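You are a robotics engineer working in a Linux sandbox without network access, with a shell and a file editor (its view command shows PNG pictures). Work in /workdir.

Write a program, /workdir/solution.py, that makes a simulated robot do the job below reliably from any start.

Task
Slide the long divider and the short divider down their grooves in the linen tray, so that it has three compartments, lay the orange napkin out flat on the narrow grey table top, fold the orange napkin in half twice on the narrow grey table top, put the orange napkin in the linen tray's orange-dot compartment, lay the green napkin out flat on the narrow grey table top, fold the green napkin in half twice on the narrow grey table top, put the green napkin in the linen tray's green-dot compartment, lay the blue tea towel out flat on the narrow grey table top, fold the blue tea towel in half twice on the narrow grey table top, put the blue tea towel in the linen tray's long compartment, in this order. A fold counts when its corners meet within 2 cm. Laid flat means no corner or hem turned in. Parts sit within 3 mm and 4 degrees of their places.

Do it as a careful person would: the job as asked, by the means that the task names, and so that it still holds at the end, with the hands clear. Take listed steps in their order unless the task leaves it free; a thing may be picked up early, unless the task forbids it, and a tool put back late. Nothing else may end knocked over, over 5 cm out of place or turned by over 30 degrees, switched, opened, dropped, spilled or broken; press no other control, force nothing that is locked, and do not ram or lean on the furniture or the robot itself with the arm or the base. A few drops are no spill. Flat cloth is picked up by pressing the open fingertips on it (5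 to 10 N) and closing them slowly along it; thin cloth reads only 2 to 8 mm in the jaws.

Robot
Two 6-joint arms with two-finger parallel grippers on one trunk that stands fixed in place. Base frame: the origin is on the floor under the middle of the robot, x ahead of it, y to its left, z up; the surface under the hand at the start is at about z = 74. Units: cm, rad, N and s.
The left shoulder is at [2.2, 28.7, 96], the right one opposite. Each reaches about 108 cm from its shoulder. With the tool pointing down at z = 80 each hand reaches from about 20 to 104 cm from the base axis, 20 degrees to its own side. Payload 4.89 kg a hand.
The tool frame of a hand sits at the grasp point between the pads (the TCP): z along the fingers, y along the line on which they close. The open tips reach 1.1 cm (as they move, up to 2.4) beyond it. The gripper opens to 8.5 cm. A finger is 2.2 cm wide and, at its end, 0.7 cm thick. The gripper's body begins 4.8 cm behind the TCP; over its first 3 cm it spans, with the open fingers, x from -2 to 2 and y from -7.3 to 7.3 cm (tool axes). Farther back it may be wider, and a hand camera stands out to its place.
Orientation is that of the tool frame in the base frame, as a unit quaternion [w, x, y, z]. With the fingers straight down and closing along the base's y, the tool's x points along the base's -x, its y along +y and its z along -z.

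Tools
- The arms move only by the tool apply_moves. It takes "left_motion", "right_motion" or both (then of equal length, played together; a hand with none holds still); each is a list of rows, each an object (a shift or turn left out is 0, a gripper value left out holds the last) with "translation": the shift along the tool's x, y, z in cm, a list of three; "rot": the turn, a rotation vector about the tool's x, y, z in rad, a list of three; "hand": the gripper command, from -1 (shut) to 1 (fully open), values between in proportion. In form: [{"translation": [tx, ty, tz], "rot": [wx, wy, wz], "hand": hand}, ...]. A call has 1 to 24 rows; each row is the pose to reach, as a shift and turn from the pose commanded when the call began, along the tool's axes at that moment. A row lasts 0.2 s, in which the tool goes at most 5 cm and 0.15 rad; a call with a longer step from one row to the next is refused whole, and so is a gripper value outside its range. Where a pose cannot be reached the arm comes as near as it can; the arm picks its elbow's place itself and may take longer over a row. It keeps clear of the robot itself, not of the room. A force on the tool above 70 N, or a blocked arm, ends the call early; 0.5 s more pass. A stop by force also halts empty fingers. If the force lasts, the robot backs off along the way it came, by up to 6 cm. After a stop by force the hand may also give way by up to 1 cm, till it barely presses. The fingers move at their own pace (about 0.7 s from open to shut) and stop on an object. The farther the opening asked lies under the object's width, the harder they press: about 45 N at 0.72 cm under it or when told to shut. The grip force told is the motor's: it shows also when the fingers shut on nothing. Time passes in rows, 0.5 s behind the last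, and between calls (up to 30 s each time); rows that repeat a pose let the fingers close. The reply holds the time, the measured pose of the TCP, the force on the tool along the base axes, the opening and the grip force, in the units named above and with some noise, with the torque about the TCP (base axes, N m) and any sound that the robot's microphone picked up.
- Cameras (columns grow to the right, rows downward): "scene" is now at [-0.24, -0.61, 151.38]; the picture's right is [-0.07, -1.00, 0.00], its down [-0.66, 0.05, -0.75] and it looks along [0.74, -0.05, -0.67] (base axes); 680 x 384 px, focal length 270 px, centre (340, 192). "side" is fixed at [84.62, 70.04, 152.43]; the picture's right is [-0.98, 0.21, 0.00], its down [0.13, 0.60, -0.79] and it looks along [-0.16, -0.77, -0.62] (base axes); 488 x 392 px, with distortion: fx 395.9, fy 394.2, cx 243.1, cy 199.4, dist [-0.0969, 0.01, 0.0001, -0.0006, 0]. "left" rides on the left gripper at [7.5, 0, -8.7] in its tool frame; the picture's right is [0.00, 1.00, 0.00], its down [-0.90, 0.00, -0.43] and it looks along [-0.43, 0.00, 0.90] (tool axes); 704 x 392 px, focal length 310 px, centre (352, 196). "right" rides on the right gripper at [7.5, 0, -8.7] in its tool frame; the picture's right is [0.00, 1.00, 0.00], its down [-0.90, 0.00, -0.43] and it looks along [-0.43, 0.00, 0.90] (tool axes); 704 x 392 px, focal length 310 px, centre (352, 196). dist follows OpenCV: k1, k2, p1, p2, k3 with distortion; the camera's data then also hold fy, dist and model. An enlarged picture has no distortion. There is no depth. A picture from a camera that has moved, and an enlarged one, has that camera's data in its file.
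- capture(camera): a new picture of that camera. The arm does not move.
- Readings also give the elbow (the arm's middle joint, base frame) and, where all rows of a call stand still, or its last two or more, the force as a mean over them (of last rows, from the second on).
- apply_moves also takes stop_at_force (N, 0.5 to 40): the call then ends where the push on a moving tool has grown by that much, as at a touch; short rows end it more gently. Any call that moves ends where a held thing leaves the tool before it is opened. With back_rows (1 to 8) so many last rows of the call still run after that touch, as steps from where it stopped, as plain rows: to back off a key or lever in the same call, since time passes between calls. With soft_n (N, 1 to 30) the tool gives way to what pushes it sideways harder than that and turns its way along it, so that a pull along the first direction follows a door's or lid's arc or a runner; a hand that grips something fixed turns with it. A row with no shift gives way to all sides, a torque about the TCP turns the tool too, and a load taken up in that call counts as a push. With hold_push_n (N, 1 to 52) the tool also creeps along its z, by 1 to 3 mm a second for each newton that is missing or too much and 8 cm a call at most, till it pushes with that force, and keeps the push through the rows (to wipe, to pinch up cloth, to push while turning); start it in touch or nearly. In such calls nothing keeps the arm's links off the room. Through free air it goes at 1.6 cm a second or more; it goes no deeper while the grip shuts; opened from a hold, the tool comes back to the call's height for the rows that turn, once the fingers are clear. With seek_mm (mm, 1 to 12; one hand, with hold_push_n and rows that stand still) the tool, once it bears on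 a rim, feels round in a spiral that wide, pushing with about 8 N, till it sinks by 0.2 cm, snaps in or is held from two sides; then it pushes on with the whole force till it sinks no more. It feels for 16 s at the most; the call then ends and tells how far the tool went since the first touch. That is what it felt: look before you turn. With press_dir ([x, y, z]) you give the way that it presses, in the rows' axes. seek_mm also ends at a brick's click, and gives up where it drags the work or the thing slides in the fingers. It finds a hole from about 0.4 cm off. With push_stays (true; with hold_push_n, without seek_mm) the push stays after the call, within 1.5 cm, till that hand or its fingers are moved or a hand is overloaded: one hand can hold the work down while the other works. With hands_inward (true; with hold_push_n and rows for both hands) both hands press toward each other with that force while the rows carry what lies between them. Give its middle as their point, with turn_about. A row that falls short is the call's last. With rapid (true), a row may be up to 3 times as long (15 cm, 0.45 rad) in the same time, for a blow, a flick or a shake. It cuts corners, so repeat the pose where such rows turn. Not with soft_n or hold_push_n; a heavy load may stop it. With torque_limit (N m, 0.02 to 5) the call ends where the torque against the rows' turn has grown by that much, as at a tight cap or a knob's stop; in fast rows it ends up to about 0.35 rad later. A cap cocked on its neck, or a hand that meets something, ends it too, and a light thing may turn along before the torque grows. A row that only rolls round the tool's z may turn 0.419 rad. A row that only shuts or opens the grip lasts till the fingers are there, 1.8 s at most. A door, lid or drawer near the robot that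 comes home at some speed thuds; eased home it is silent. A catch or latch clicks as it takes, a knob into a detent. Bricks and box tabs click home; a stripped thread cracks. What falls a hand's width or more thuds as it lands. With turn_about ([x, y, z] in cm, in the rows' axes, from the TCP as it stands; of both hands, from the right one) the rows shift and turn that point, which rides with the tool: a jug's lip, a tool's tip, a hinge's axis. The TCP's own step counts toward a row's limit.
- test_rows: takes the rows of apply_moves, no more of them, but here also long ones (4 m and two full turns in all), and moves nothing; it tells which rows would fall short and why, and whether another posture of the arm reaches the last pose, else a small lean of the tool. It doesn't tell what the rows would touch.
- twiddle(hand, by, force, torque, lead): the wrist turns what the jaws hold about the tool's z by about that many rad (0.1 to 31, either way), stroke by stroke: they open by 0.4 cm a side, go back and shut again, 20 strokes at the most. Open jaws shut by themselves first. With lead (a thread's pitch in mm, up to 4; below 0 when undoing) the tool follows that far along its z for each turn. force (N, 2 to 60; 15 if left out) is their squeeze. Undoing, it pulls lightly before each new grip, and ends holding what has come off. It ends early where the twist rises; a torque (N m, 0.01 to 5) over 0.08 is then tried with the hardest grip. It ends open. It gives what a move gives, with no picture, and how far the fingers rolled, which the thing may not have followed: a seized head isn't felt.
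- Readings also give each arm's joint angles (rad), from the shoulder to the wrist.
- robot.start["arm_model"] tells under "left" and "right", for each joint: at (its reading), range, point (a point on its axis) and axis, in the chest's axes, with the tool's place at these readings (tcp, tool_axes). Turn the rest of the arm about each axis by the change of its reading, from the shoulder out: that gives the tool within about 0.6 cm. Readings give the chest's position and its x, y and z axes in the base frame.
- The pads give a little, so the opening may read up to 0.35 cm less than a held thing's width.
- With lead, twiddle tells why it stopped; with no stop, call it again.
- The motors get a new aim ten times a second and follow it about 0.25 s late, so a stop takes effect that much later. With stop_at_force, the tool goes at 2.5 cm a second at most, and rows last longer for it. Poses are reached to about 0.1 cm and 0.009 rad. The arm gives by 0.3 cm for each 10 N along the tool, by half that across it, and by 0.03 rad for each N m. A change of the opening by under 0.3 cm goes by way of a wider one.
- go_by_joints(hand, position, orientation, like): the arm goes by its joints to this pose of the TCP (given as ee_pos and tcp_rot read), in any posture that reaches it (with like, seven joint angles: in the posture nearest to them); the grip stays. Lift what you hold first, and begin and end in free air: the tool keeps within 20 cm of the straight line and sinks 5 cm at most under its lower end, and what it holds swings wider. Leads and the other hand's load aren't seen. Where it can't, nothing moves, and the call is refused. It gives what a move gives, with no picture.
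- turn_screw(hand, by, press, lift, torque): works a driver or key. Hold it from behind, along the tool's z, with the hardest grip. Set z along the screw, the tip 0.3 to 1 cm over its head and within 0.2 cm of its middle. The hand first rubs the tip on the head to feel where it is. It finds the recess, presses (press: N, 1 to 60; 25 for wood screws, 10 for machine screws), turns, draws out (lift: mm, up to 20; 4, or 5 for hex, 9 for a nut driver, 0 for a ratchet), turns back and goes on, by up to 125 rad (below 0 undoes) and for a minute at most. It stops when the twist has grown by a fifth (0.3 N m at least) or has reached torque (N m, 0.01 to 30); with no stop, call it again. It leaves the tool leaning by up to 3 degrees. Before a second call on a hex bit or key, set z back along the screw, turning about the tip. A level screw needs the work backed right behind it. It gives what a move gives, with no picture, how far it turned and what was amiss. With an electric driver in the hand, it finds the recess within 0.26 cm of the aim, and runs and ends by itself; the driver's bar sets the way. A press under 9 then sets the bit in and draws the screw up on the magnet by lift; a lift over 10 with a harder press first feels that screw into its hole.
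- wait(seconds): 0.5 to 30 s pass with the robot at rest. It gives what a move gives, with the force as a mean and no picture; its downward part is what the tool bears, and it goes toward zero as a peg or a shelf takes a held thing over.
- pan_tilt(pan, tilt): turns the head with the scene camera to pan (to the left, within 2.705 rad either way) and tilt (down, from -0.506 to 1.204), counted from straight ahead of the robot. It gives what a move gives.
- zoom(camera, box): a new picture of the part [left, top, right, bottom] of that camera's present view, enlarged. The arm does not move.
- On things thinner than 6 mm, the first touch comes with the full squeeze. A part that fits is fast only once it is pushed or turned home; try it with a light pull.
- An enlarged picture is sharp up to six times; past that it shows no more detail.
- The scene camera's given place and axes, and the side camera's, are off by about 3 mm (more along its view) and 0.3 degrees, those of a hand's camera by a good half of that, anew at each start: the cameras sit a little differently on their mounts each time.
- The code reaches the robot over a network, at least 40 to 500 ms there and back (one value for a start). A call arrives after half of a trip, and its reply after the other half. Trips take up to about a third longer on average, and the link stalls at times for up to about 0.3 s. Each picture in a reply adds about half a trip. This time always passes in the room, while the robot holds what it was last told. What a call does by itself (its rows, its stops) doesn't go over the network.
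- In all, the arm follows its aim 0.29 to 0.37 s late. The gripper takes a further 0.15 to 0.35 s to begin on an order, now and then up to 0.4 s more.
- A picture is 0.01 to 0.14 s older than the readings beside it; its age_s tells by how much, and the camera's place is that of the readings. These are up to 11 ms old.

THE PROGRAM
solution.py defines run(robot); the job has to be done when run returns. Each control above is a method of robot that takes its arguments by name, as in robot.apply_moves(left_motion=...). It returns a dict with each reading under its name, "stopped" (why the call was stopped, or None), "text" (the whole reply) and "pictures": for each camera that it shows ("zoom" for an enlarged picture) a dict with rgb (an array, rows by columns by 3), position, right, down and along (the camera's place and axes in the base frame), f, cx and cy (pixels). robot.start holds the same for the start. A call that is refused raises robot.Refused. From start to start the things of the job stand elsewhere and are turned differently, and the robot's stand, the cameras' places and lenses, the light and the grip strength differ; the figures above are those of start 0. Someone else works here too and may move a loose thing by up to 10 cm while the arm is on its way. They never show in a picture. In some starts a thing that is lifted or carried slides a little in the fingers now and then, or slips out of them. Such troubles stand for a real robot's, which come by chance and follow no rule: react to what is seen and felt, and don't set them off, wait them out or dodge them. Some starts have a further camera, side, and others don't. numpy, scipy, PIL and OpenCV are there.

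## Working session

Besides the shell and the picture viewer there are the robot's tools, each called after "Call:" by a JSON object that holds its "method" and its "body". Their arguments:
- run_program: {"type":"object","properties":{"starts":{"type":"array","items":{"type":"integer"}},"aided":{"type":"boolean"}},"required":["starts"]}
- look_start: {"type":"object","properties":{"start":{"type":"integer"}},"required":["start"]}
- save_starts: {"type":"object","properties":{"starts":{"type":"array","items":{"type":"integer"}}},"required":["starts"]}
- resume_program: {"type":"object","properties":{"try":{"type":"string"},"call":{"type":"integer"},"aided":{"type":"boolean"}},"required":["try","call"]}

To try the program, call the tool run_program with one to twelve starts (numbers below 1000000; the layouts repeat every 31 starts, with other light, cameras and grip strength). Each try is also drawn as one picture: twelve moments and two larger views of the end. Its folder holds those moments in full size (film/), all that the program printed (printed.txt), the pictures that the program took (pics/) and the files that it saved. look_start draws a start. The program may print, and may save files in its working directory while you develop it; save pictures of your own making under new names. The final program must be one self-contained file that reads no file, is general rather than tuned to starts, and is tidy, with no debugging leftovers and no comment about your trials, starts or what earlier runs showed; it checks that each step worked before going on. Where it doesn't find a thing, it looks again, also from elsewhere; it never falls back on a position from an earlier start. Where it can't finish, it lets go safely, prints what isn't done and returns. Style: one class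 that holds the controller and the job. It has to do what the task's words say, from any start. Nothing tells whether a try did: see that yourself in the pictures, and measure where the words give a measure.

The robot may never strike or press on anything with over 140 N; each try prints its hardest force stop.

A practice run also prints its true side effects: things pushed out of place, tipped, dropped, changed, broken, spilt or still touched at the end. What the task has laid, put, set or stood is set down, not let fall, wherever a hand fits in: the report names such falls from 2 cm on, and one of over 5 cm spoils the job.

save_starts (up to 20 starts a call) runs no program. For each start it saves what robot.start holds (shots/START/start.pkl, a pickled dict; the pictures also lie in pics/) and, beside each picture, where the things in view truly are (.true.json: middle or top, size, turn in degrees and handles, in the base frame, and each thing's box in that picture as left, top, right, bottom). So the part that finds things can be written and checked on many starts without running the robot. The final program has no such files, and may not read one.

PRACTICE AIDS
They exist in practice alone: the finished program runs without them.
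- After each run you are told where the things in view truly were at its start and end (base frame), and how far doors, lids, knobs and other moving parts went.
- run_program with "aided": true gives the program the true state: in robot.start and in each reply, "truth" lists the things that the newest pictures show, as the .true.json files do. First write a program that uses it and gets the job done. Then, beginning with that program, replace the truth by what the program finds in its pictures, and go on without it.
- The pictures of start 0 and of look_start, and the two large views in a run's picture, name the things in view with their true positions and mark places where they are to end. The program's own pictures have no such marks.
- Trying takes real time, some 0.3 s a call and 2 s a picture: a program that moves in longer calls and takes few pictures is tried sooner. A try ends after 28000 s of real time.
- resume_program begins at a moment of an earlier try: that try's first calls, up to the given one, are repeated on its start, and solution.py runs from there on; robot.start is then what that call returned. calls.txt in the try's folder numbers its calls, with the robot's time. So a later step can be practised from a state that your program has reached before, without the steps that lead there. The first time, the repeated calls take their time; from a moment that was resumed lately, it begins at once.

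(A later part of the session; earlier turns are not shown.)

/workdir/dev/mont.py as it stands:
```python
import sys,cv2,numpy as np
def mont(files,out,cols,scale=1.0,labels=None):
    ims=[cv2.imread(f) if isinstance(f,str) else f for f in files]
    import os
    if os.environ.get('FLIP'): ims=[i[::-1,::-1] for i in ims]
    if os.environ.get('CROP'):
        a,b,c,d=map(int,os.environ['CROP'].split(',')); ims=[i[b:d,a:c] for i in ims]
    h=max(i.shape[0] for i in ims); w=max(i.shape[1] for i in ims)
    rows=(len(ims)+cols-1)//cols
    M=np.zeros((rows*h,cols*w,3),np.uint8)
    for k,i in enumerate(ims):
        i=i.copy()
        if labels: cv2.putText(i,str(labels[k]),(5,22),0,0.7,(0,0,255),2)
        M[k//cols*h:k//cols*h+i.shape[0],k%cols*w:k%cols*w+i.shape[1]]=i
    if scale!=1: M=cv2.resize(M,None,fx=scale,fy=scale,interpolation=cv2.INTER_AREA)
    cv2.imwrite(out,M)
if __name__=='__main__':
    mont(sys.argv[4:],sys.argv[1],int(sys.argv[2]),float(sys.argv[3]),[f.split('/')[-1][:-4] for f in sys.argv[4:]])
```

Call:
{"method": "run_program", "body": {"starts": [0,1,2,3,4,8,13,14,16,5,6,11], "aided": true}}

```text
start 0: the program ran to its end; ended at 126 s after 76 calls; force stops 0; side effects: none; picture: runs/020_start0/film.png
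truly, at the start (base frame, cm): linen tray middle [81.7, -57.0, 76.5], turned -89.0 degrees; long divider middle [66.7, -13.8, 76.9], turned 1.0 degrees; short divider middle [70.4, -13.7, 76.9], turned 1.0 degrees; orange napkin middle [85.6, -17.9, 76.0]; narrow grey table top top [83.3, -27.0, 74.0], turned -90.0 degrees; linen tray's orange-dot compartment top [90.5, -47.4, 74.6], turned -89.0 degrees; green napkin middle [74.5, 22.8, 75.8]; linen tray's green-dot compartment top [72.6, -47.7, 74.6], turned -89.0 degrees; blue tea towel middle [88.2, 5.3, 76.0]; linen tray's long compartment top [81.9, -66.1, 74.6], turned -89.0 degrees; divider stand middle [68.7, -13.7, 74.8], turned 1.0 degrees
truly, at the end (base frame, cm): linen tray middle [81.7, -57.0, 76.5], turned -89.0 degrees; long divider middle [81.7, -56.3, 77.0], turned -89.0 degrees; short divider middle [81.6, -47.6, 77.0], turned -179.0 degrees; orange napkin middle [85.6, -17.9, 76.0]; narrow grey table top top [83.3, -27.0, 74.0], turned -90.0 degrees; linen tray's orange-dot compartment top [90.5, -47.4, 74.6], turned -89.0 degrees; green napkin middle [74.5, 22.8, 75.8]; linen tray's green-dot compartment top [72.6, -47.7, 74.6], turned -89.0 degrees; blue tea towel middle [88.2, 5.3, 76.0]; linen tray's long compartment top [81.9, -66.1, 74.6], turned -89.0 degrees; divider stand middle [68.8, -13.7, 74.8], turned 1.0 degrees

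start 1: the program ran to its end; ended at 123 s after 65 calls; force stops 0; side effects: none; picture: runs/020_start1/film.png
truly, at the start (base frame, cm): linen tray middle [83.5, -62.6, 76.5], turned 96.0 degrees; long divider middle [67.0, -8.7, 76.9], turned -1.0 degrees; short divider middle [70.7, -8.8, 76.9], turned -1.0 degrees; orange napkin middle [81.4, -20.6, 75.9]; narrow grey table top top [83.3, -27.0, 74.0], turned -90.0 degrees; linen tray's orange-dot compartment top [75.5, -72.9, 74.6], turned 96.0 degrees; green napkin middle [74.5, 22.8, 75.8]; linen tray's green-dot compartment top [93.3, -71.1, 74.6], turned 96.0 degrees; blue tea towel middle [88.2, 5.3, 76.0]; linen tray's long compartment top [82.6, -53.6, 74.6], turned 96.0 degrees; divider stand middle [69.0, -8.8, 74.8], turned -1.0 degrees; door middle [5.0, -97.2, 99.9], turned to 0.0 degrees (shut 0.0, open 100.0)
truly, at the end (base frame, cm): linen tray middle [83.5, -62.6, 76.5], turned 96.0 degrees; long divider middle [84.6, -65.5, 76.9], turned -166.0 degrees; short divider middle [84.2, -71.8, 78.9], turned -174.0 degrees; orange napkin middle [81.4, -20.6, 75.9]; narrow grey table top top [83.3, -27.0, 74.0], turned -90.0 degrees; linen tray's orange-dot compartment top [75.5, -72.9, 74.6], turned 96.0 degrees; green napkin middle [74.5, 22.8, 75.8]; linen tray's green-dot compartment top [93.3, -71.1, 74.6], turned 96.0 degrees; blue tea towel middle [88.2, 5.3, 76.0]; linen tray's long compartment top [82.6, -53.6, 74.6], turned 96.0 degrees; divider stand middle [69.3, -8.8, 74.8], turned -2.0 degrees
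truly, parts that move: door turns from 0 (shut) to 100 (open) degrees: 0 at the start, 0 to 0 on the way, 0 at the end

start 2: the program ran to its end; ended at 114 s after 52 calls; force stops 0; side effects: none; picture: runs/020_start2/film.png
truly, at the start (base frame, cm): linen tray middle [82.7, -57.8, 76.5], turned -90.0 degrees; long divider middle [64.6, -12.7, 76.9], turned 1.0 degrees; short divider middle [68.3, -12.6, 76.9], turned 1.0 degrees; orange napkin middle [83.9, -18.2, 75.7]; narrow grey table top top [83.3, -27.0, 74.0], turned -90.0 degrees; linen tray's orange-dot compartment top [91.6, -48.3, 74.6], turned -90.0 degrees; green napkin middle [74.5, 22.8, 75.8]; linen tray's green-dot compartment top [73.7, -48.4, 74.6], turned -90.0 degrees; blue tea towel middle [88.2, 5.3, 76.0]; linen tray's long compartment top [82.7, -66.8, 74.6], turned -90.0 degrees; divider stand middle [66.6, -12.7, 74.8], turned 1.0 degrees
truly, at the end (base frame, cm): linen tray middle [82.7, -57.8, 76.5], turned -90.0 degrees; long divider middle [82.7, -57.1, 77.0], turned -90.0 degrees; short divider middle [82.6, -48.5, 77.0], turned -180.0 degrees; orange napkin middle [83.9, -18.2, 75.7]; narrow grey table top top [83.3, -27.0, 74.0], turned -90.0 degrees; linen tray's orange-dot compartment top [91.6, -48.3, 74.6], turned -90.0 degrees; green napkin middle [74.5, 22.8, 75.8]; linen tray's green-dot compartment top [73.7, -48.4, 74.6], turned -90.0 degrees; blue tea towel middle [88.2, 5.3, 76.0]; linen tray's long compartment top [82.7, -66.8, 74.6], turned -90.0 degrees; divider stand middle [66.6, -12.7, 74.8], turned 0.0 degrees

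start 3: the program ran to its end; ended at 131 s after 71 calls; force stops 0; side effects: none; picture: runs/020_start3/film.png
truly, at the start (base frame, cm): linen tray middle [82.7, -62.4, 76.5], turned 81.0 degrees; long divider middle [70.4, -7.8, 76.9], turned -5.0 degrees; short divider middle [74.1, -8.1, 76.9], turned -5.0 degrees; orange napkin middle [82.8, -18.2, 76.0]; narrow grey table top top [83.3, -27.0, 74.0], turned -90.0 degrees; linen tray's orange-dot compartment top [72.4, -70.3, 74.6], turned 81.0 degrees; green napkin middle [74.5, 22.8, 75.8]; linen tray's green-dot compartment top [90.1, -73.1, 74.6], turned 81.0 degrees; blue tea towel middle [88.2, 5.3, 76.0]; linen tray's long compartment top [84.1, -53.4, 74.6], turned 81.0 degrees; divider stand middle [72.4, -8.0, 74.8], turned -5.0 degrees
truly, at the end (base frame, cm): linen tray middle [82.7, -62.4, 76.5], turned 81.0 degrees; long divider middle [82.7, -63.1, 77.0], turned 81.0 degrees; short divider middle [81.3, -72.3, 79.2], turned 171.0 degrees; orange napkin middle [82.8, -18.2, 76.0]; narrow grey table top top [83.3, -27.0, 74.0], turned -90.0 degrees; linen tray's orange-dot compartment top [72.4, -70.3, 74.6], turned 81.0 degrees; green napkin middle [74.5, 22.8, 75.8]; linen tray's green-dot compartment top [90.1, -73.1, 74.6], turned 81.0 degrees; blue tea towel middle [88.2, 5.3, 76.0]; linen tray's long compartment top [84.1, -53.4, 74.6], turned 81.0 degrees; divider stand middle [72.7, -8.0, 74.8], turned -5.0 degrees

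start 4: the program ran to its end; ended at 107 s after 52 calls; force stops 0; side effects: none; picture: runs/020_start4/film.png
truly, at the start (base frame, cm): linen tray middle [81.3, -57.6, 76.5], turned -89.0 degrees; long divider middle [66.3, -10.3, 76.9], turned -13.0 degrees; short divider middle [69.9, -11.1, 76.9], turned -13.0 degrees; orange napkin middle [87.8, -17.8, 76.0]; narrow grey table top top [83.3, -27.0, 74.0], turned -90.0 degrees; linen tray's orange-dot compartment top [90.1, -48.0, 74.6], turned -89.0 degrees; green napkin middle [74.5, 22.8, 75.8]; linen tray's green-dot compartment top [72.2, -48.2, 74.6], turned -89.0 degrees; blue tea towel middle [88.2, 5.3, 76.0]; linen tray's long compartment top [81.4, -66.6, 74.6], turned -89.0 degrees; divider stand middle [68.3, -10.7, 74.8], turned -13.0 degrees
truly, at the end (base frame, cm): linen tray middle [81.3, -57.3, 76.5], turned -89.0 degrees; long divider middle [81.2, -56.6, 77.0], turned -89.0 degrees; short divider middle [81.1, -47.9, 77.0], turned -180.0 degrees; orange napkin middle [87.8, -17.8, 76.0]; narrow grey table top top [83.3, -27.0, 74.0], turned -90.0 degrees; linen tray's orange-dot compartment top [90.1, -47.7, 74.6], turned -89.0 degrees; green napkin middle [74.5, 22.8, 75.8]; linen tray's green-dot compartment top [72.2, -48.0, 74.6], turned -89.0 degrees; blue tea towel middle [88.2, 5.3, 76.0]; linen tray's long compartment top [81.4, -66.3, 74.6], turned -89.0 degrees; divider stand middle [68.3, -10.7, 74.8], turned -13.0 degrees

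start 8: the program ran to its end; ended at 112 s after 52 calls; force stops 0; side effects: none; picture: runs/020_start8/film.png
truly, at the start (base frame, cm): linen tray middle [81.3, -58.1, 76.5], turned -91.0 degrees; long divider middle [67.2, -8.1, 76.9], turned 15.0 degrees; short divider middle [70.8, -7.2, 76.9], turned 15.0 degrees; orange napkin middle [87.3, -16.0, 76.0]; narrow grey table top top [83.3, -27.0, 74.0], turned -90.0 degrees; linen tray's orange-dot compartment top [90.4, -48.8, 74.6], turned -91.0 degrees; green napkin middle [74.5, 22.8, 75.8]; linen tray's green-dot compartment top [72.5, -48.6, 74.6], turned -91.0 degrees; blue tea towel middle [88.2, 5.3, 76.0]; linen tray's long compartment top [81.2, -67.2, 74.6], turned -91.0 degrees; divider stand middle [69.1, -7.6, 74.8], turned 15.0 degrees
truly, at the end (base frame, cm): linen tray middle [81.3, -58.1, 76.5], turned -91.0 degrees; long divider middle [81.3, -57.4, 77.0], turned -91.0 degrees; short divider middle [81.4, -48.6, 77.0], turned 179.0 degrees; orange napkin middle [87.3, -16.0, 76.0]; narrow grey table top top [83.3, -27.0, 74.0], turned -90.0 degrees; linen tray's orange-dot compartment top [90.4, -48.8, 74.6], turned -91.0 degrees; green napkin middle [74.5, 22.8, 75.8]; linen tray's green-dot compartment top [72.5, -48.6, 74.6], turned -91.0 degrees; blue tea towel middle [88.2, 5.3, 76.0]; linen tray's long compartment top [81.2, -67.2, 74.6], turned -91.0 degrees; divider stand middle [69.6, -7.5, 74.8], turned 14.0 degrees

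start 13: the program ran to its end; ended at 105 s after 52 calls; force stops 0; side effects: none; picture: runs/020_start13/film.png
truly, at the start (base frame, cm): linen tray middle [82.3, -59.2, 76.5], turned -91.0 degrees; long divider middle [68.9, -8.9, 76.9], turned -12.0 degrees; short divider middle [72.5, -9.6, 76.9], turned -12.0 degrees; orange napkin middle [90.7, -20.1, 75.9]; narrow grey table top top [83.3, -27.0, 74.0], turned -90.0 degrees; linen tray's orange-dot compartment top [91.4, -49.9, 74.6], turned -91.0 degrees; green napkin middle [74.5, 22.8, 75.8]; linen tray's green-dot compartment top [73.5, -49.6, 74.6], turned -91.0 degrees; blue tea towel middle [88.2, 5.3, 76.0]; linen tray's long compartment top [82.1, -68.3, 74.6], turned -91.0 degrees; divider stand middle [70.8, -9.3, 74.8], turned -12.0 degrees
truly, at the end (base frame, cm): linen tray middle [82.3, -59.2, 76.5], turned -91.0 degrees; long divider middle [82.3, -58.5, 77.0], turned -91.0 degrees; short divider middle [82.5, -49.8, 77.0], turned 179.0 degrees; orange napkin middle [90.7, -20.1, 75.9]; narrow grey table top top [83.3, -27.0, 74.0], turned -90.0 degrees; linen tray's orange-dot compartment top [91.4, -49.9, 74.6], turned -91.0 degrees; green napkin middle [74.5, 22.8, 75.8]; linen tray's green-dot compartment top [73.5, -49.6, 74.6], turned -91.0 degrees; blue tea towel middle [88.2, 5.3, 76.0]; linen tray's long compartment top [82.1, -68.3, 74.6], turned -91.0 degrees; divider stand middle [70.7, -9.2, 74.8], turned -12.0 degrees

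start 14: the program ran to its end; ended at 171 s after 96 calls; force stops 0; side effects: none; picture: runs/020_start14/film.png
truly, at the start (base frame, cm): linen tray middle [83.1, -60.2, 76.5], turned -174.0 degrees; long divider middle [66.5, -19.1, 76.9], turned -7.0 degrees; short divider middle [70.2, -19.6, 76.9], turned -7.0 degrees; orange napkin middle [82.4, -20.7, 75.9]; narrow grey table top top [83.3, -27.0, 74.0], turned -90.0 degrees; linen tray's orange-dot compartment top [93.4, -68.1, 74.6], turned -174.0 degrees; green napkin middle [74.5, 22.8, 75.8]; linen tray's green-dot compartment top [91.7, -50.3, 74.6], turned -174.0 degrees; blue tea towel middle [88.2, 5.3, 76.0]; linen tray's long compartment top [74.1, -61.1, 74.6], turned -174.0 degrees; divider stand middle [68.5, -19.4, 74.8], turned -7.0 degrees
truly, at the end (base frame, cm): linen tray middle [83.1, -60.2, 76.5], turned -174.0 degrees; long divider middle [83.8, -60.2, 77.0], turned -174.0 degrees; short divider middle [92.5, -59.4, 77.0], turned -84.0 degrees; orange napkin middle [82.4, -20.7, 75.9]; narrow grey table top top [83.3, -27.0, 74.0], turned -90.0 degrees; linen tray's orange-dot compartment top [93.4, -68.1, 74.6], turned -174.0 degrees; green napkin middle [74.5, 22.8, 75.8]; linen tray's green-dot compartment top [91.7, -50.3, 74.6], turned -174.0 degrees; blue tea towel middle [88.2, 5.3, 76.0]; linen tray's long compartment top [74.1, -61.1, 74.6], turned -174.0 degrees; divider stand middle [68.7, -19.4, 74.8], turned -8.0 degrees

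start 16: the program ran to its end; ended at 133 s after 61 calls; force stops 0; side effects: none; picture: runs/020_start16/film.png
truly, at the start (base frame, cm): linen tray middle [82.5, -59.1, 76.5], turned -94.0 degrees; long divider middle [66.5, -14.3, 76.9], turned -2.0 degrees; short divider middle [70.2, -14.4, 76.9], turned -2.0 degrees; orange napkin middle [83.2, -17.8, 75.9]; narrow grey table top top [83.3, -27.0, 74.0], turned -90.0 degrees; linen tray's orange-dot compartment top [92.0, -50.2, 74.6], turned -94.0 degrees; green napkin middle [74.5, 22.8, 75.8]; linen tray's green-dot compartment top [74.1, -49.1, 74.6], turned -94.0 degrees; blue tea towel middle [88.2, 5.3, 76.0]; linen tray's long compartment top [81.9, -68.1, 74.6], turned -94.0 degrees; divider stand middle [68.5, -14.3, 74.8], turned -2.0 degrees
truly, at the end (base frame, cm): linen tray middle [82.4, -59.1, 76.5], turned -94.0 degrees; long divider middle [82.6, -59.5, 77.0], turned -97.0 degrees; short divider middle [83.0, -49.8, 77.0], turned 175.0 degrees; orange napkin middle [83.2, -17.8, 75.9]; narrow grey table top top [83.3, -27.0, 74.0], turned -90.0 degrees; linen tray's orange-dot compartment top [92.0, -50.2, 74.6], turned -94.0 degrees; green napkin middle [74.5, 22.8, 75.8]; linen tray's green-dot compartment top [74.1, -49.1, 74.6], turned -94.0 degrees; blue tea towel middle [88.2, 5.3, 76.0]; linen tray's long compartment top [81.9, -68.1, 74.6], turned -94.0 degrees; divider stand middle [68.9, -14.3, 74.8], turned -3.0 degrees

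start 5: the program ran to its end; ended at 129 s after 68 calls; force stops 0; side effects: none; picture: runs/020_start5/film.png
truly, at the start (base frame, cm): linen tray middle [82.3, -64.7, 76.5], turned -95.0 degrees; long divider middle [67.4, -23.4, 76.9], turned 0.0 degrees; short divider middle [71.1, -23.4, 76.9], turned 0.0 degrees; orange napkin middle [81.1, -32.7, 76.0]; narrow grey table top top [83.3, -32.0, 74.0], turned -90.0 degrees; linen tray's orange-dot compartment top [92.0, -56.1, 74.6], turned -95.0 degrees; green napkin middle [74.5, 17.8, 75.8]; linen tray's green-dot compartment top [74.2, -54.5, 74.6], turned -95.0 degrees; blue tea towel middle [88.2, 0.3, 76.0]; linen tray's long compartment top [81.5, -73.7, 74.6], turned -95.0 degrees; divider stand middle [69.4, -23.4, 74.8], turned 0.0 degrees
truly, at the end (base frame, cm): linen tray middle [82.3, -64.7, 76.5], turned -95.0 degrees; long divider middle [82.4, -64.0, 77.0], turned -95.0 degrees; short divider middle [83.1, -55.3, 79.4], turned 175.0 degrees; orange napkin middle [81.2, -32.7, 76.0]; narrow grey table top top [83.3, -32.0, 74.0], turned -90.0 degrees; linen tray's orange-dot compartment top [92.0, -56.0, 74.6], turned -95.0 degrees; green napkin middle [74.5, 17.8, 75.8]; linen tray's green-dot compartment top [74.2, -54.5, 74.6], turned -95.0 degrees; blue tea towel middle [88.2, 0.3, 76.0]; linen tray's long compartment top [81.5, -73.7, 74.6], turned -95.0 degrees; divider stand middle [69.7, -23.3, 74.8], turned -1.0 degrees

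start 6: the program ran to its end; ended at 149 s after 64 calls; force stops 0; side effects: none; picture: runs/020_start6/film.png
truly, at the start (base frame, cm): linen tray middle [84.8, -63.9, 76.5], turned -99.0 degrees; long divider middle [70.0, -11.7, 76.9], turned 8.0 degrees; short divider middle [73.6, -11.2, 76.9], turned 8.0 degrees; orange napkin middle [83.1, -22.5, 75.9]; narrow grey table top top [83.3, -32.0, 74.0], turned -90.0 degrees; linen tray's orange-dot compartment top [95.2, -56.0, 74.6], turned -99.0 degrees; green napkin middle [74.5, 17.8, 75.8]; linen tray's green-dot compartment top [77.5, -53.1, 74.6], turned -99.0 degrees; blue tea towel middle [88.2, 0.3, 76.0]; linen tray's long compartment top [83.3, -72.8, 74.6], turned -99.0 degrees; divider stand middle [71.9, -11.4, 74.8], turned 8.0 degrees
truly, at the end (base frame, cm): linen tray middle [84.6, -63.8, 76.5], turned -99.0 degrees; long divider middle [85.1, -66.1, 77.5], turned -9.0 degrees; short divider middle [86.2, -54.7, 77.0], turned 170.0 degrees; orange napkin middle [83.1, -22.5, 75.9]; narrow grey table top top [83.3, -32.0, 74.0], turned -90.0 degrees; linen tray's orange-dot compartment top [95.0, -56.0, 74.6], turned -99.0 degrees; green napkin middle [74.5, 17.8, 75.8]; linen tray's green-dot compartment top [77.4, -53.0, 74.6], turned -99.0 degrees; blue tea towel middle [88.2, 0.3, 76.0]; linen tray's long compartment top [83.2, -72.8, 74.6], turned -99.0 degrees; divider stand middle [71.8, -11.5, 74.8], turned 8.0 degrees

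start 11: the program ran to its end; ended at 113 s after 64 calls; force stops 0; side effects: none; picture: runs/020_start11/film.png
truly, at the start (base frame, cm): linen tray middle [83.8, -66.3, 76.5], turned -6.0 degrees; long divider middle [65.1, -16.9, 76.9], turned -2.0 degrees; short divider middle [68.8, -17.1, 76.9], turned -2.0 degrees; orange napkin middle [90.2, -26.9, 76.0]; narrow grey table top top [83.3, -32.0, 74.0], turned -90.0 degrees; linen tray's orange-dot compartment top [75.3, -56.4, 74.6], turned -6.0 degrees; green napkin middle [74.5, 17.8, 75.8]; linen tray's green-dot compartment top [73.4, -74.2, 74.6], turned -6.0 degrees; blue tea towel middle [88.2, 0.3, 76.0]; linen tray's long compartment top [92.8, -67.3, 74.6], turned -6.0 degrees; divider stand middle [67.1, -17.0, 74.8], turned -2.0 degrees
truly, at the end (base frame, cm): linen tray middle [83.8, -66.3, 76.5], turned -6.0 degrees; long divider middle [83.1, -66.2, 77.0], turned -6.0 degrees; short divider middle [74.5, -65.2, 77.0], turned -96.0 degrees; orange napkin middle [90.2, -26.9, 76.0]; narrow grey table top top [83.3, -32.0, 74.0], turned -90.0 degrees; linen tray's orange-dot compartment top [75.3, -56.4, 74.6], turned -6.0 degrees; green napkin middle [74.5, 17.8, 75.8]; linen tray's green-dot compartment top [73.4, -74.2, 74.6], turned -6.0 degrees; blue tea towel middle [88.2, 0.3, 76.0]; linen tray's long compartment top [92.8, -67.3, 74.6], turned -6.0 degrees; divider stand middle [67.5, -17.0, 74.8], turned -3.0 degrees
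```

```bash
cd /workdir; for s in 0 1 6 16; do echo "== $s"; grep -E "take|held|above|dip|touch|down|STOP|SOUND|err" runs/020_start$s/log.txt | cut -c18-190 ; done; python3 dev/mont.py /tmp/m.png 2 1 runs/020_start0/p*Z*.png
```

```text
== 0
p20 err [0, 0, 0]
p21 take [0.01, -0.14, -0.07, 0.0, -0.0, -0.0]
p21 held [0.0, -0.13, -0.08, 0.0, -0.0, -0.0] [0.01, -0.07, 0.22] [-0.01, 0.0, -0.04]
p22 above [-0.21, 0.15, 0.18, 0.72, 0.77] roll 0.02 F [0.41, 0.59, -1.0] M [0.02, 0.04, 0.0]
p23 dipA 0 False [-0.27, 0.04, 0.07, -0.94, 0.72] roll -0.04 F [-0.6, -0.09, -0.7] M [-0.03, 0.01, 0.05]
p23 touch True [0.02, -0.0, 0.03, -1.01, 0.65] roll -0.04 F [-0.19, 0.3, -0.9] M [0.04, 0.08, -0.01]
p23 dipB 0 False [-0.08, 0.03, -0.08, -1.17, -1.05] roll -0.06 F [0.51, 0.49, -0.2] M [0.01, 0.05, 0.03]
p23 down True [-0.02, 0.02, -0.02, -4.32, -4.48] roll 0.04 F [1.09, -0.32, 0.4] M [-0.08, 0.07, -0.01]
p26 take [-0.01, 0.04, -0.07, 0.0, 0.01, 0.0]
p26 held [-0.01, 0.03, -0.06, 0.0, 0.01, 0.0] [0.24, 0.18, 0.12] [0.0, 0.0, 0.0]
p27 above [-0.19, -0.05, -0.02, 1.09, 0.63] roll 0.01 F [-0.6, -0.19, -0.3] M [-0.0, -0.01, 0.03]
p28 dipA 0 False [-0.3, 0.08, -0.03, -1.15, 0.79] roll -0.04 F [0.9, -0.02, -0.5] M [-0.01, 0.03, -0.02]
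p28 touch True [0.15, -0.03, 0.0, -1.05, 0.74] roll -0.03 F [-0.5, 0.11, -0.6] M [0.02, 0.04, 0.04]
p28 dipB 0 False [0.09, 0.03, -0.04, -1.1, -1.1] roll -0.06 F [-0.1, -0.2, -0.7] M [-0.0, -0.03, 0.01]
p28 down True [0.14, 0.1, 0.03, -4.41, -4.41] roll 0.03 F [-0.31, -0.59, 1.3] M [0.02, -0.0, 0.02]
== 1
4 err [0, 0, 0]
p5 take [-0.14, -0.01, 0.1, 0.0, 0.01, -0.0]
p5 held [-0.11, -0.04, 0.08, 0.0, 0.01, -0.0] [0.0, -0.01, 0.02] [0.02, -0.01, -0.01]
p6 above [-0.21, -0.02, -0.05, 0.46, 0.61] roll 0.0 F [0.45, 0.56, -1.0] M [-0.01, 0.05, -0.01]
p7 dipA 0 False [-0.34, 0.07, 0.04, -1.12, 0.71] roll -0.02 F [-0.25, 0.53, 0.3] M [0.01, 0.03, 0.04]
p7 touch True [-0.24, 0.08, 0.13, -1.15, 0.68] roll -0.02 F [-0.89, -0.92, 0.1] M [-0.05, 0.03, -0.02]
p7    STOP stopped in row 9 (right hand): the torque grew by the amount asked; the commanded pose is now the measured one
p7 dipB 0 True [-0.45, 0.08, 0.06, -1.13, -0.01] roll 0.01 F [0.41, -1.04, -1.2] M [0.01, 0.04, -0.02]
p7    STOP stopped in row 10 (right hand): the torque grew by the amount asked; the commanded pose is now the measured one
p7 dipB 0.22 True [-0.37, -0.01, 0.31, -0.97, 0.0] roll 0.07 F [0.71, 0.04, 0.4] M [-0.03, 0.09, 0.01]
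p7    STOP stopped in row 10 (right hand): the torque grew by the amount asked; the commanded pose is now the measured one
p7 dipB -0.22 True [-0.42, 0.12, -0.19, -1.25, -0.05] roll -0.07 F [-0.59, 0.15, -0.6] M [0.01, 0.07, -0.02]
p7    STOP stopped in row 10 (right hand): the torque grew by the amount asked; the commanded pose is now the measured one
p7 dipB 0.44 True [-0.36, 0.12, 0.44, -1.1, -0.04] roll 0.02 F [0.46, 0.66, 0.3] M [0.03, 0.06, 0.01]
p7    STOP stopped in row 14 (right hand): the torque grew by the amount asked; the commanded pose is now the measured one
p7 dipB -0.44 True [-0.39, 0.17, -0.42, -1.25, -0.61] roll -0.03 F [-0.14, -0.39, -0.6] M [0.02, 0.03, 0.0]
p7 down True [-0.34, 0.05, -0.33, -2.53, -1.19] roll -0.04 F [0.31, 0.07, 1.0] M [-0.02, 0.08, 0.02]
p10 take [0.03, -0.14, 0.09, 0.0, -0.0, 0.0]
p10 held [0.02, -0.13, 0.09, 0.0, -0.0, 0.0] [0.11, -0.03, 0.17] [-0.01, -0.02, 0.0]
p11 above [-0.25, -0.04, 0.02, 0.95, 0.56] roll 0.01 F [0.3, -0.03, -0.4] M [-0.02, 0.02, 0.01]
p12 dipA 0 False [-0.2, 0.06, 0.14, -1.08, 0.71] roll 0.02 F [-0.05, -0.5, -0.7] M [-0.01, -0.02, 0.01]
p12 touch False [0.57, -0.04, -0.14, -1.12, 0.67] roll 0.02 F [0.71, 0.04, 0.6] M [0.0, 0.01, 0.0]
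p12 dipB 0 False [0.04, 0.12, 0.01, -1.06, -1.04] roll 0.03 F [0.87, -1.49, 1.5] M [-0.07, 0.1, 0.11]
p12 down True [0.1, 0.06, -0.03, -2.26, -2.44] roll 0.03 F [-0.21, -1.19, -1.3] M [-0.01, -0.01, 0.04]
== 6
4 err [0, 0, 0]
p5 take [-0.05, 0.08, -0.11, -0.0, 0.0, 0.0]
p5 held [-0.05, 0.09, -0.08, -0.0, 0.0, 0.0] [0.23, 0.11, -0.06] [0.01, -0.07, 0.03]
p6 above [-0.18, -0.01, 0.01, 0.87, 0.8] roll -0.0 F [-0.25, 0.26, -0.9] M [-0.0, 0.02, 0.01]
p7    STOP stopped in row 12 (right hand): the torque grew by the amount asked; the commanded pose is now the measured one
p7 dipA 0 True [-0.32, 0.05, 0.14, -0.65, 0.67] roll -0.01 F [0.0, 0.0, 0.3] M [0.06, -0.03, -0.01]
p7    STOP stopped in row 10 (right hand): the torque grew by the amount asked; the commanded pose is now the measured one
p7 dipA 0.22 True [-0.35, 0.2, 0.15, -0.37, 0.81] roll -0.03 F [0.14, -1.4, -0.6] M [-0.04, 0.06, -0.06]
p7 dipA -0.22 False [-0.39, -0.17, 0.06, -0.8, 0.73] roll -0.04 F [-5.11, -0.36, 1.7] M [-0.01, -0.12, -0.03]
p7 touch True [-0.35, -0.15, 0.0, -0.96, 0.64] roll -0.04 F [-0.3, 0.56, -0.1] M [0.01, 0.04, -0.02]
p7    STOP stopped in row 14 (right hand): the torque grew by the amount asked; the commanded pose is now the measured one
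p7 dipB 0 True [-0.43, -0.17, -0.01, -1.1, -0.68] roll 0.01 F [-0.97, 0.34, -1.3] M [0.02, 0.04, -0.02]
p7    STOP stopped in row 14 (right hand): the torque grew by the amount asked; the commanded pose is now the measured one
p7 dipB 0.22 True [-0.46, -0.3, 0.21, -1.38, -0.75] roll 0.0 F [0.52, 0.49, -0.7] M [0.01, 0.07, 0.03]
p7 dipB -0.22 False [-0.4, -0.33, -0.17, -1.09, -0.88] roll -0.01 F [0.69, -1.1, 1.2] M [-0.02, 0.22, -0.01]
p7 down True [-0.42, -0.33, -0.18, -1.29, -1.16] roll -0.01 F [1.59, 0.17, 1.2] M [0.0, 0.16, 0.02]
p10 take [-0.06, -0.11, -0.06, 0.0, 0.0, -0.01]
p10 held [-0.06, -0.11, -0.07, 0.0, 0.0, -0.01] [-0.03, -0.31, 0.05] [-0.02, -0.02, 0.0]
p11 above [-0.53, 0.2, 0.21, 1.25, 0.91] roll 0.05 F [0.0, 0.0, -0.2] M [0.01, 0.02, 0.01]
p12 dipA 0 False [-0.15, -0.11, -0.1, -1.23, 0.51] roll -0.01 F [-0.82, -0.54, -1.1] M [-0.02, -0.06, 0.0]
p12 touch False [0.52, -0.03, -0.02, -1.1, 0.64] roll -0.01 F [0.1, 0.02, -0.5] M [0.02, -0.04, -0.02]
p12 dipB 0 False [-0.12, 0.07, 0.04, -1.05, -1.12] roll 0.05 F [0.64, 0.41, -0.2] M [-0.02, -0.01, 0.01]
p12 down True [0.04, 0.04, 0.01, -4.44, -4.36] roll 0.05 F [-0.15, -0.33, -0.3] M [-0.01, 0.02, -0.05]
== 16
4 err [0, -0.3, 0.3]
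p5 take [0.0, 0.09, 0.01, 0.0, -0.0, 0.0]
p5 held [-0.01, 0.1, 0.01, 0.0, 0.0, 0.0] [0.05, -0.32, 0.26] [0.0, 0.02, 0.02]
p6 above [-0.18, 0.01, 0.12, 0.98, 0.95] roll 0.04 F [0.75, 0.75, -0.3] M [0.02, -0.05, 0.02]
p7    STOP stopped in row 12 (right hand): the torque grew by the amount asked; the commanded pose is now the measured one
p7 dipA 0 True [-0.38, 0.1, -0.22, -0.38, 0.71] roll -0.03 F [0.01, -0.2, -0.3] M [-0.05, 0.01, -0.02]
p7 dipA 0.22 False [-0.3, 0.27, -0.05, -1.13, 0.87] roll -0.02 F [0.66, 0.65, -0.4] M [0.02, -0.06, 0.02]
p7 touch True [0.1, 0.25, -0.0, -1.18, 0.82] roll -0.02 F [0.54, 0.84, 0.0] M [0.01, -0.02, 0.01]
p7 dipB 0 False [-0.01, 0.21, 0.1, -1.18, -0.86] roll -0.02 F [0.92, 1.17, 1.0] M [0.08, 0.32, 0.1]
p7 down True [0.02, 0.21, 0.1, -2.87, -2.62] roll -0.02 F [0.65, -0.66, 1.3] M [0.01, 0.19, 0.08]
p10 take [0.0, -0.02, 0.05, 0.0, -0.0, 0.0]
p10 held [0.0, 0.04, -0.03, -0.0, -0.0, 0.0] [-0.2, 0.19, 0.2] [-0.01, 0.02, 0.01]
p11 above [-0.34, 0.08, 0.06, 1.14, 0.78] roll 0.02 F [-0.19, -0.11, 0.3] M [-0.0, 0.03, -0.01]
p12 dipA 0 False [-0.37, -0.07, -0.08, -1.04, 0.84] roll -0.06 F [0.49, 0.13, 0.1] M [-0.03, -0.01, 0.04]
p12 touch False [0.65, 0.03, -0.01, -1.06, 0.65] roll 0.04 F [0.0, 0.0, -0.9] M [-0.02, -0.02, 0.02]
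p12    STOP stopped in row 14 (right hand): the torque grew by the amount asked; the commanded pose is now the measured one
p12 dipB 0 True [0.28, 0.06, -0.01, -0.97, -0.75] roll -0.07 F [1.45, 0.8, 0.3] M [-0.05, -0.01, -0.01]
p12    STOP stopped in row 14 (right hand): the torque grew by the amount asked; the commanded pose is now the measured one
p12 dipB 0.22 True [0.23, -0.04, 0.31, -1.05, -0.69] roll -0.04 F [0.46, 0.53, -0.1] M [0.0, -0.01, -0.02]
p12 dipB -0.22 False [0.18, 0.0, -0.28, -0.98, -0.98] roll 0.0 F [1.05, -0.63, 1.1] M [-0.06, 0.11, 0.08]
p12 down False [0.19, 0.02, -0.27, -4.82, -4.96] roll 0.0 F [-0.94, -0.97, 4.2] M [-0.07, -0.14, 0.22]
```

View /tmp/m.png

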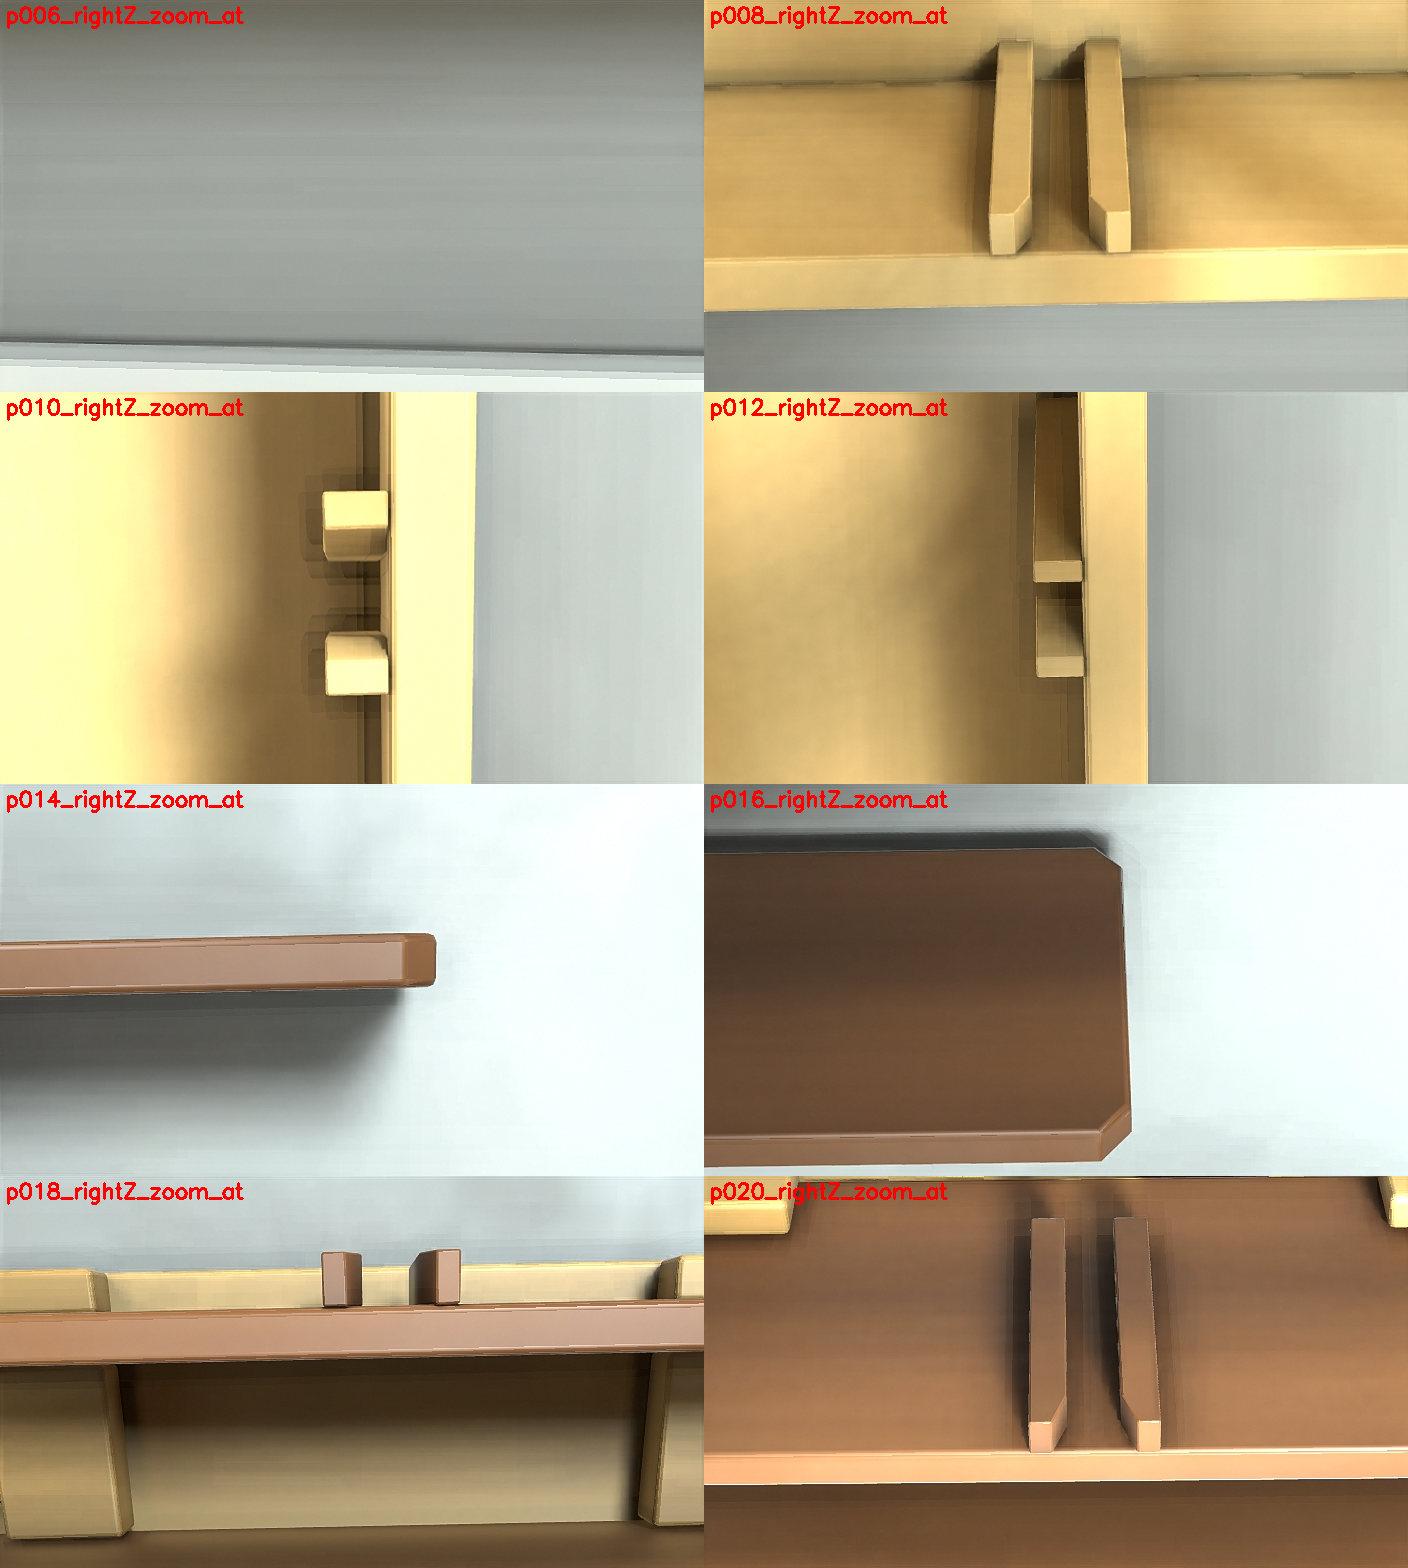

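```bash
cd /workdir; for s in 2 3 4 8 13 14 5 11; do echo "== $s"; grep -E " divider |dip|touch|down|SOUND|err" runs/020_start$s/log.txt | sed -E 's/^ *[0-9.]+ +[0-9]+ c[0-9]+ p[0-9]+ //; s/roll.*M/M/' | cut -c1-120 ; done; FLIP=1 python3 dev/mont.py /tmp/m.png 3 0.66 runs/020_start{0,1}/p*lifted.png runs/020_start{0,1}/p*above.png runs/020_start{3,5}/p*above.png
```

```text
== 2
err [0.25, 0, 0]
divider [64.95, -12.58, 0.01] [0.59, 35.04] 1.0 79.33
dipA 0 False [-0.21, 0.02, 0.06, -0.85, 0.75] M [0.03, 0.03, -0.02]
touch True [-0.21, 0.04, 0.0, -0.94, 1.01] M [-0.02, 0.0, 0.0]
dipB 0 False [-0.27, -0.04, -0.01, -1.21, -1.14] M [0.03, 0.05, 0.02]
down True [-0.29, 0.02, -0.02, -4.43, -4.36] M [0.03, 0.06, 0.06]
divider [68.38, -12.6, 3.15] [0.59, 17.25] 1.0 79.23
dipA 0 False [-0.28, 0.04, 0.1, -1.03, 0.73] M [-0.03, 0.0, 0.02]
touch True [-0.07, -0.02, 0.04, -1.01, 0.75] M [-0.0, -0.01, -0.01]
dipB 0 False [-0.18, 0.09, 0.02, -1.08, -1.06] M [0.0, 0.01, 0.02]
down True [0.01, -0.05, -0.1, -4.37, -4.45] M [-0.01, -0.04, -0.02]
== 3
err [-0.25, 0, 0]
divider [70.69, -7.75, 3.05] [0.59, 35.02] 0.99 79.31
dipA 0 False [-0.36, 0.06, -0.01, -0.97, 0.94] M [-0.03, -0.04, -0.01]
touch True [0.43, 0.05, 0.05, -1.11, 0.8] M [0.03, -0.01, 0.02]
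dipB 0 True [0.3, -0.04, 0.1, -1.17, 0.32] M [0.03, -0.07, 0.12]
dipB 0.22 False [0.37, 0.02, 0.15, -1.09, -0.93] M [0.01, 0.27, 0.0]
down True [0.27, 0.03, 0.16, -2.79, -2.77] M [-0.01, 0.22, 0.03]
divider [74.29, -8.14, 3.05] [1.12, 17.07] 0.8 78.97
dipA 0 True [-0.32, -0.22, -0.11, 0.29, 0.59] M [-0.03, 0.07, 0.02]
dipA 0.22 False [-0.31, 0.26, 0.05, -1.14, 0.63] M [-0.01, -0.0, -0.02]
touch True [-0.26, 0.26, 0.05, -1.16, 0.61] M [-0.0, 0.02, 0.01]
dipB 0 True [-0.43, 0.25, 0.03, -1.09, -0.45] M [-0.01, 0.05, 0.0]
dipB 0.22 True [-0.36, 0.2, 0.16, -1.01, -0.49] M [0.04, 0.02, -0.01]
dipB -0.22 True [-0.39, 0.24, -0.19, -1.2, -0.5] M [-0.04, 0.03, 0.01]
dipB 0.44 True [-0.34, 0.23, 0.6, -1.02, -0.53] M [0.01, 0.0, -0.05]
dipB -0.44 True [-0.32, 0.28, -0.43, -1.02, -0.62] M [-0.02, 0.04, -0.02]
down True [-0.34, 0.09, -0.42, -2.49, -1.49] M [-0.01, 0.1, -0.05]
== 4
err [0, 0, 0]
divider [66.56, -10.37, 2.92] [0.59, 35.07] 1.0 79.35
dipA 0 False [-0.36, 0.06, 0.13, -1.02, 0.66] M [0.01, 0.05, -0.04]
touch True [0.07, 0.06, 0.13, -1.12, 0.63] M [-0.01, 0.11, 0.0]
dipB 0 False [-0.05, 0.08, -0.06, -1.22, -1.07] M [0.02, 0.01, 0.01]
down True [-0.01, 0.03, -0.03, -4.39, -4.32] M [0.05, 0.16, -0.02]
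divider [69.89, -11.13, 2.92] [0.6, 17.31] 0.98 79.32
dipA 0 False [-0.39, 0.01, -0.02, -1.19, 0.65] M [0.02, -0.2, 0.0]
touch True [-0.28, 0.03, -0.03, -1.34, 0.65] M [0.04, 0.01, -0.04]
dipB 0 False [-0.33, -0.08, 0.01, -1.15, -1.07] M [0.08, 0.08, -0.05]
down True [-0.27, 0.01, 0.05, -2.45, -2.53] M [-0.01, -0.1, 0.0]
== 8
err [0, 0, 0]
divider [67.45, -7.98, 0.26] [0.6, 35.11] 0.99 79.38
dipA 0 False [-0.34, -0.01, 0.18, -1.19, 0.83] M [0.05, 0.02, 0.02]
touch True [-0.01, -0.03, 0.09, -1.18, 0.77] M [0.03, 0.23, -0.04]
dipB 0 False [-0.1, 0.04, -0.13, -1.14, -1.15] M [0.05, 0.05, -0.04]
down True [-0.11, 0.11, -0.06, -4.4, -4.41] M [-0.0, 0.11, 0.01]
divider [71.21, -7.01, 0.26] [1.13, 17.19] 0.86 79.15
dipA 0 False [-0.35, 0.01, 0.03, -1.16, 0.65] M [0.01, 0.0, -0.02]
touch True [0.15, -0.01, 0.02, -1.06, 0.78] M [-0.01, 0.05, 0.02]
dipB 0 False [0.1, 0.05, 0.05, -1.09, -1.11] M [0.02, -0.02, 0.01]
down True [0.09, -0.01, -0.01, -4.4, -4.38] M [0.02, 0.03, 0.0]
== 13
err [0, 0, 0]
divider [69.18, -8.81, 2.94] [0.59, 35.06] 1.0 79.34
dipA 0 False [-0.28, 0.02, -0.04, -0.97, 0.69] M [-0.0, 0.02, 0.05]
touch True [-0.01, 0.04, -0.02, -1.06, 0.6] M [-0.01, 0.05, 0.07]
dipB 0 False [-0.01, 0.08, 0.01, -1.03, -1.11] M [-0.02, 0.02, 0.0]
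down True [-0.13, 0.05, -0.01, -4.35, -4.43] M [-0.02, -0.11, 0.04]
divider [72.47, -9.55, 2.93] [0.6, 17.28] 1.0 79.27
dipA 0 False [-0.37, 0.1, 0.06, -1.09, 0.73] M [0.02, 0.02, -0.01]
touch True [0.15, 0.05, 0.02, -1.15, 0.72] M [-0.02, 0.02, 0.02]
dipB 0 False [0.1, -0.12, -0.01, -1.16, -1.18] M [-0.01, -0.01, 0.01]
down True [0.19, 0.1, 0.01, -4.39, -4.43] M [-0.03, 0.07, 0.02]
== 14
err [0, 0.3, 0.3]
divider [66.83, -19.14, 3.01] [0.6, 35.02] 1.0 79.31
dipA 0 True [-0.28, 0.09, -0.1, -0.19, 0.54] M [0.02, -0.05, -0.01]
dipA 0.22 True [-0.34, 0.25, 0.01, -0.31, 0.62] M [-0.01, -0.01, -0.01]
dipA -0.22 True [-0.28, -0.32, 0.04, -0.99, 0.69] M [0.0, 0.05, 0.05]
dipA 0.44 True [-0.21, 0.47, -0.06, -0.21, 0.62] M [-0.01, -0.03, 0.01]
dipA -0.44 True [-0.32, -0.5, 0.01, -0.32, 0.72] M [-0.02, -0.04, -0.01]
touch True [0.09, -0.45, 0.06, -0.15, 0.88] M [-0.03, -0.07, -0.03]
dipB 0 True [0.06, -0.41, 0.19, -1.05, 0.37] M [0.05, 0.1, 0.21]
dipB 0.22 True [-0.08, -0.46, 0.24, -1.11, 0.07] M [0.05, 0.2, 0.31]
dipB -0.22 True [-0.02, -0.45, -0.2, -1.15, 0.53] M [0.05, 0.07, 0.24]
dipB 0.44 True [0.03, -0.46, 0.54, -1.07, -0.5] M [0.09, 0.04, 0.2]
dipB -0.44 True [-0.02, -0.48, -0.48, -1.16, -0.48] M [0.09, -0.04, 0.32]
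down True [0.08, -0.37, -0.36, -4.36, -4.47] M [0.02, -0.23, 0.15]
divider [70.46, -19.6, 3.0] [1.14, 17.15] 0.86 79.09
dipA 0 True [-0.26, 0.09, -0.02, 0.92, 0.86] M [0.05, -0.0, 0.01]
dipA 0.22 True [-0.35, 0.33, 0.04, 0.8, 0.72] M [-0.01, 0.0, 0.01]
dipA -0.22 False [-0.31, -0.26, -0.07, -1.07, 0.74] M [0.01, -0.01, 0.0]
touch True [-0.0, -0.22, 0.01, -1.12, 0.73] M [-0.02, 0.05, 0.02]
dipB 0 True [-0.18, -0.21, 0.02, -1.03, 0.62] M [-0.03, 0.02, -0.02]
dipB 0.22 True [-0.15, -0.24, 0.23, -1.02, 0.56] M [-0.02, -0.04, -0.02]
dipB -0.22 True [-0.16, -0.22, -0.23, -1.01, 0.56] M [-0.03, 0.02, -0.05]
dipB 0.44 True [-0.12, -0.22, 0.43, -0.95, 0.56] M [-0.02, 0.05, 0.04]
dipB -0.44 False [-0.08, -0.22, -0.44, -1.13, -1.01] M [-0.03, 0.0, 0.04]
down True [-0.01, -0.22, -0.47, -3.77, -3.75] M [0.01, -0.02, -0.03]
== 5
err [0, 0, -0.35]
divider [67.81, -23.23, -0.01] [0.6, 34.92] 1.0 79.24
dipA 0 False [-0.32, 0.0, -0.22, -1.01, 0.58] M [0.07, -0.07, 0.11]
touch True [0.05, 0.01, 0.07, -1.28, 0.65] M [0.07, 0.13, 0.21]
dipB 0 True [-0.01, 0.05, 0.11, -1.1, -0.22] M [0.12, -0.01, 0.03]
dipB 0.22 True [-0.1, 0.02, 0.0, -1.06, 0.45] M [0.02, -0.04, 0.08]
dipB -0.22 True [-0.1, 0.01, -0.07, -1.14, 0.03] M [0.0, 0.0, 0.09]
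dipB 0.44 True [-0.1, 0.02, 0.43, -1.05, 0.39] M [0.01, -0.03, 0.08]
dipB -0.44 True [-0.07, 0.03, -0.62, -1.09, -0.0] M [0.02, 0.07, 0.07]
down True [-0.09, -0.0, -0.37, -3.03, -1.87] M [0.04, 0.19, 0.2]
divider [71.42, -23.31, 3.13] [1.08, 17.11] 0.73 79.03
dipA 0 False [-0.34, 0.06, 0.03, -0.98, 0.77] M [0.1, -0.35, -0.2]
touch True [-0.15, 0.08, 0.07, -1.08, 0.59] M [0.02, -0.05, 0.01]
dipB 0 True [-0.26, 0.08, 0.1, -1.04, 0.68] M [0.04, 0.0, -0.03]
dipB 0.22 False [-0.1, -0.01, 0.23, -1.04, -1.06] M [0.04, 0.06, 0.01]
down True [0.16, 0.03, 0.24, -2.83, -2.87] M [-0.01, -0.2, 0.08]
== 11
err [0, 0, 0]
divider [65.41, -16.79, 3.09] [0.59, 34.96] 0.92 79.27
dipA 0 False [-0.07, 0.03, -0.1, -0.9, 0.7] M [-0.04, -0.04, -0.02]
touch True [-0.01, 0.05, -0.18, -0.95, 0.84] M [0.02, -0.03, 0.0]
dipB 0 True [-0.1, 0.05, 0.02, -1.27, -0.43] M [0.01, -0.04, 0.1]
dipB 0.22 True [-0.13, 0.05, 0.37, -1.03, -0.0] M [0.03, -0.02, 0.04]
dipB -0.22 True [-0.03, 0.03, -0.1, -1.1, 0.28] M [0.03, -0.03, 0.07]
dipB 0.44 True [-0.1, 0.03, 0.44, -1.09, 0.9] M [-0.01, -0.09, 0.04]
dipB -0.44 True [-0.02, 0.04, -0.54, -1.17, -0.04] M [0.04, 0.03, 0.09]
down True [-0.15, 0.03, -0.35, -3.27, -2.42] M [0.02, -0.15, 0.09]
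divider [69.11, -16.96, 3.09] [1.21, 17.03] 0.86 78.91
dipA 0 False [-0.25, -0.16, -0.1, -1.09, 0.81] M [0.01, 0.01, 0.0]
touch True [0.25, -0.02, 0.0, -1.11, 0.65] M [-0.01, 0.04, 0.01]
dipB 0 False [0.28, 0.02, -0.07, -1.08, -1.02] M [-0.03, -0.06, 0.09]
down False [0.27, 0.04, -0.05, -4.9, -4.88] M [-0.03, 0.04, 0.21]
```

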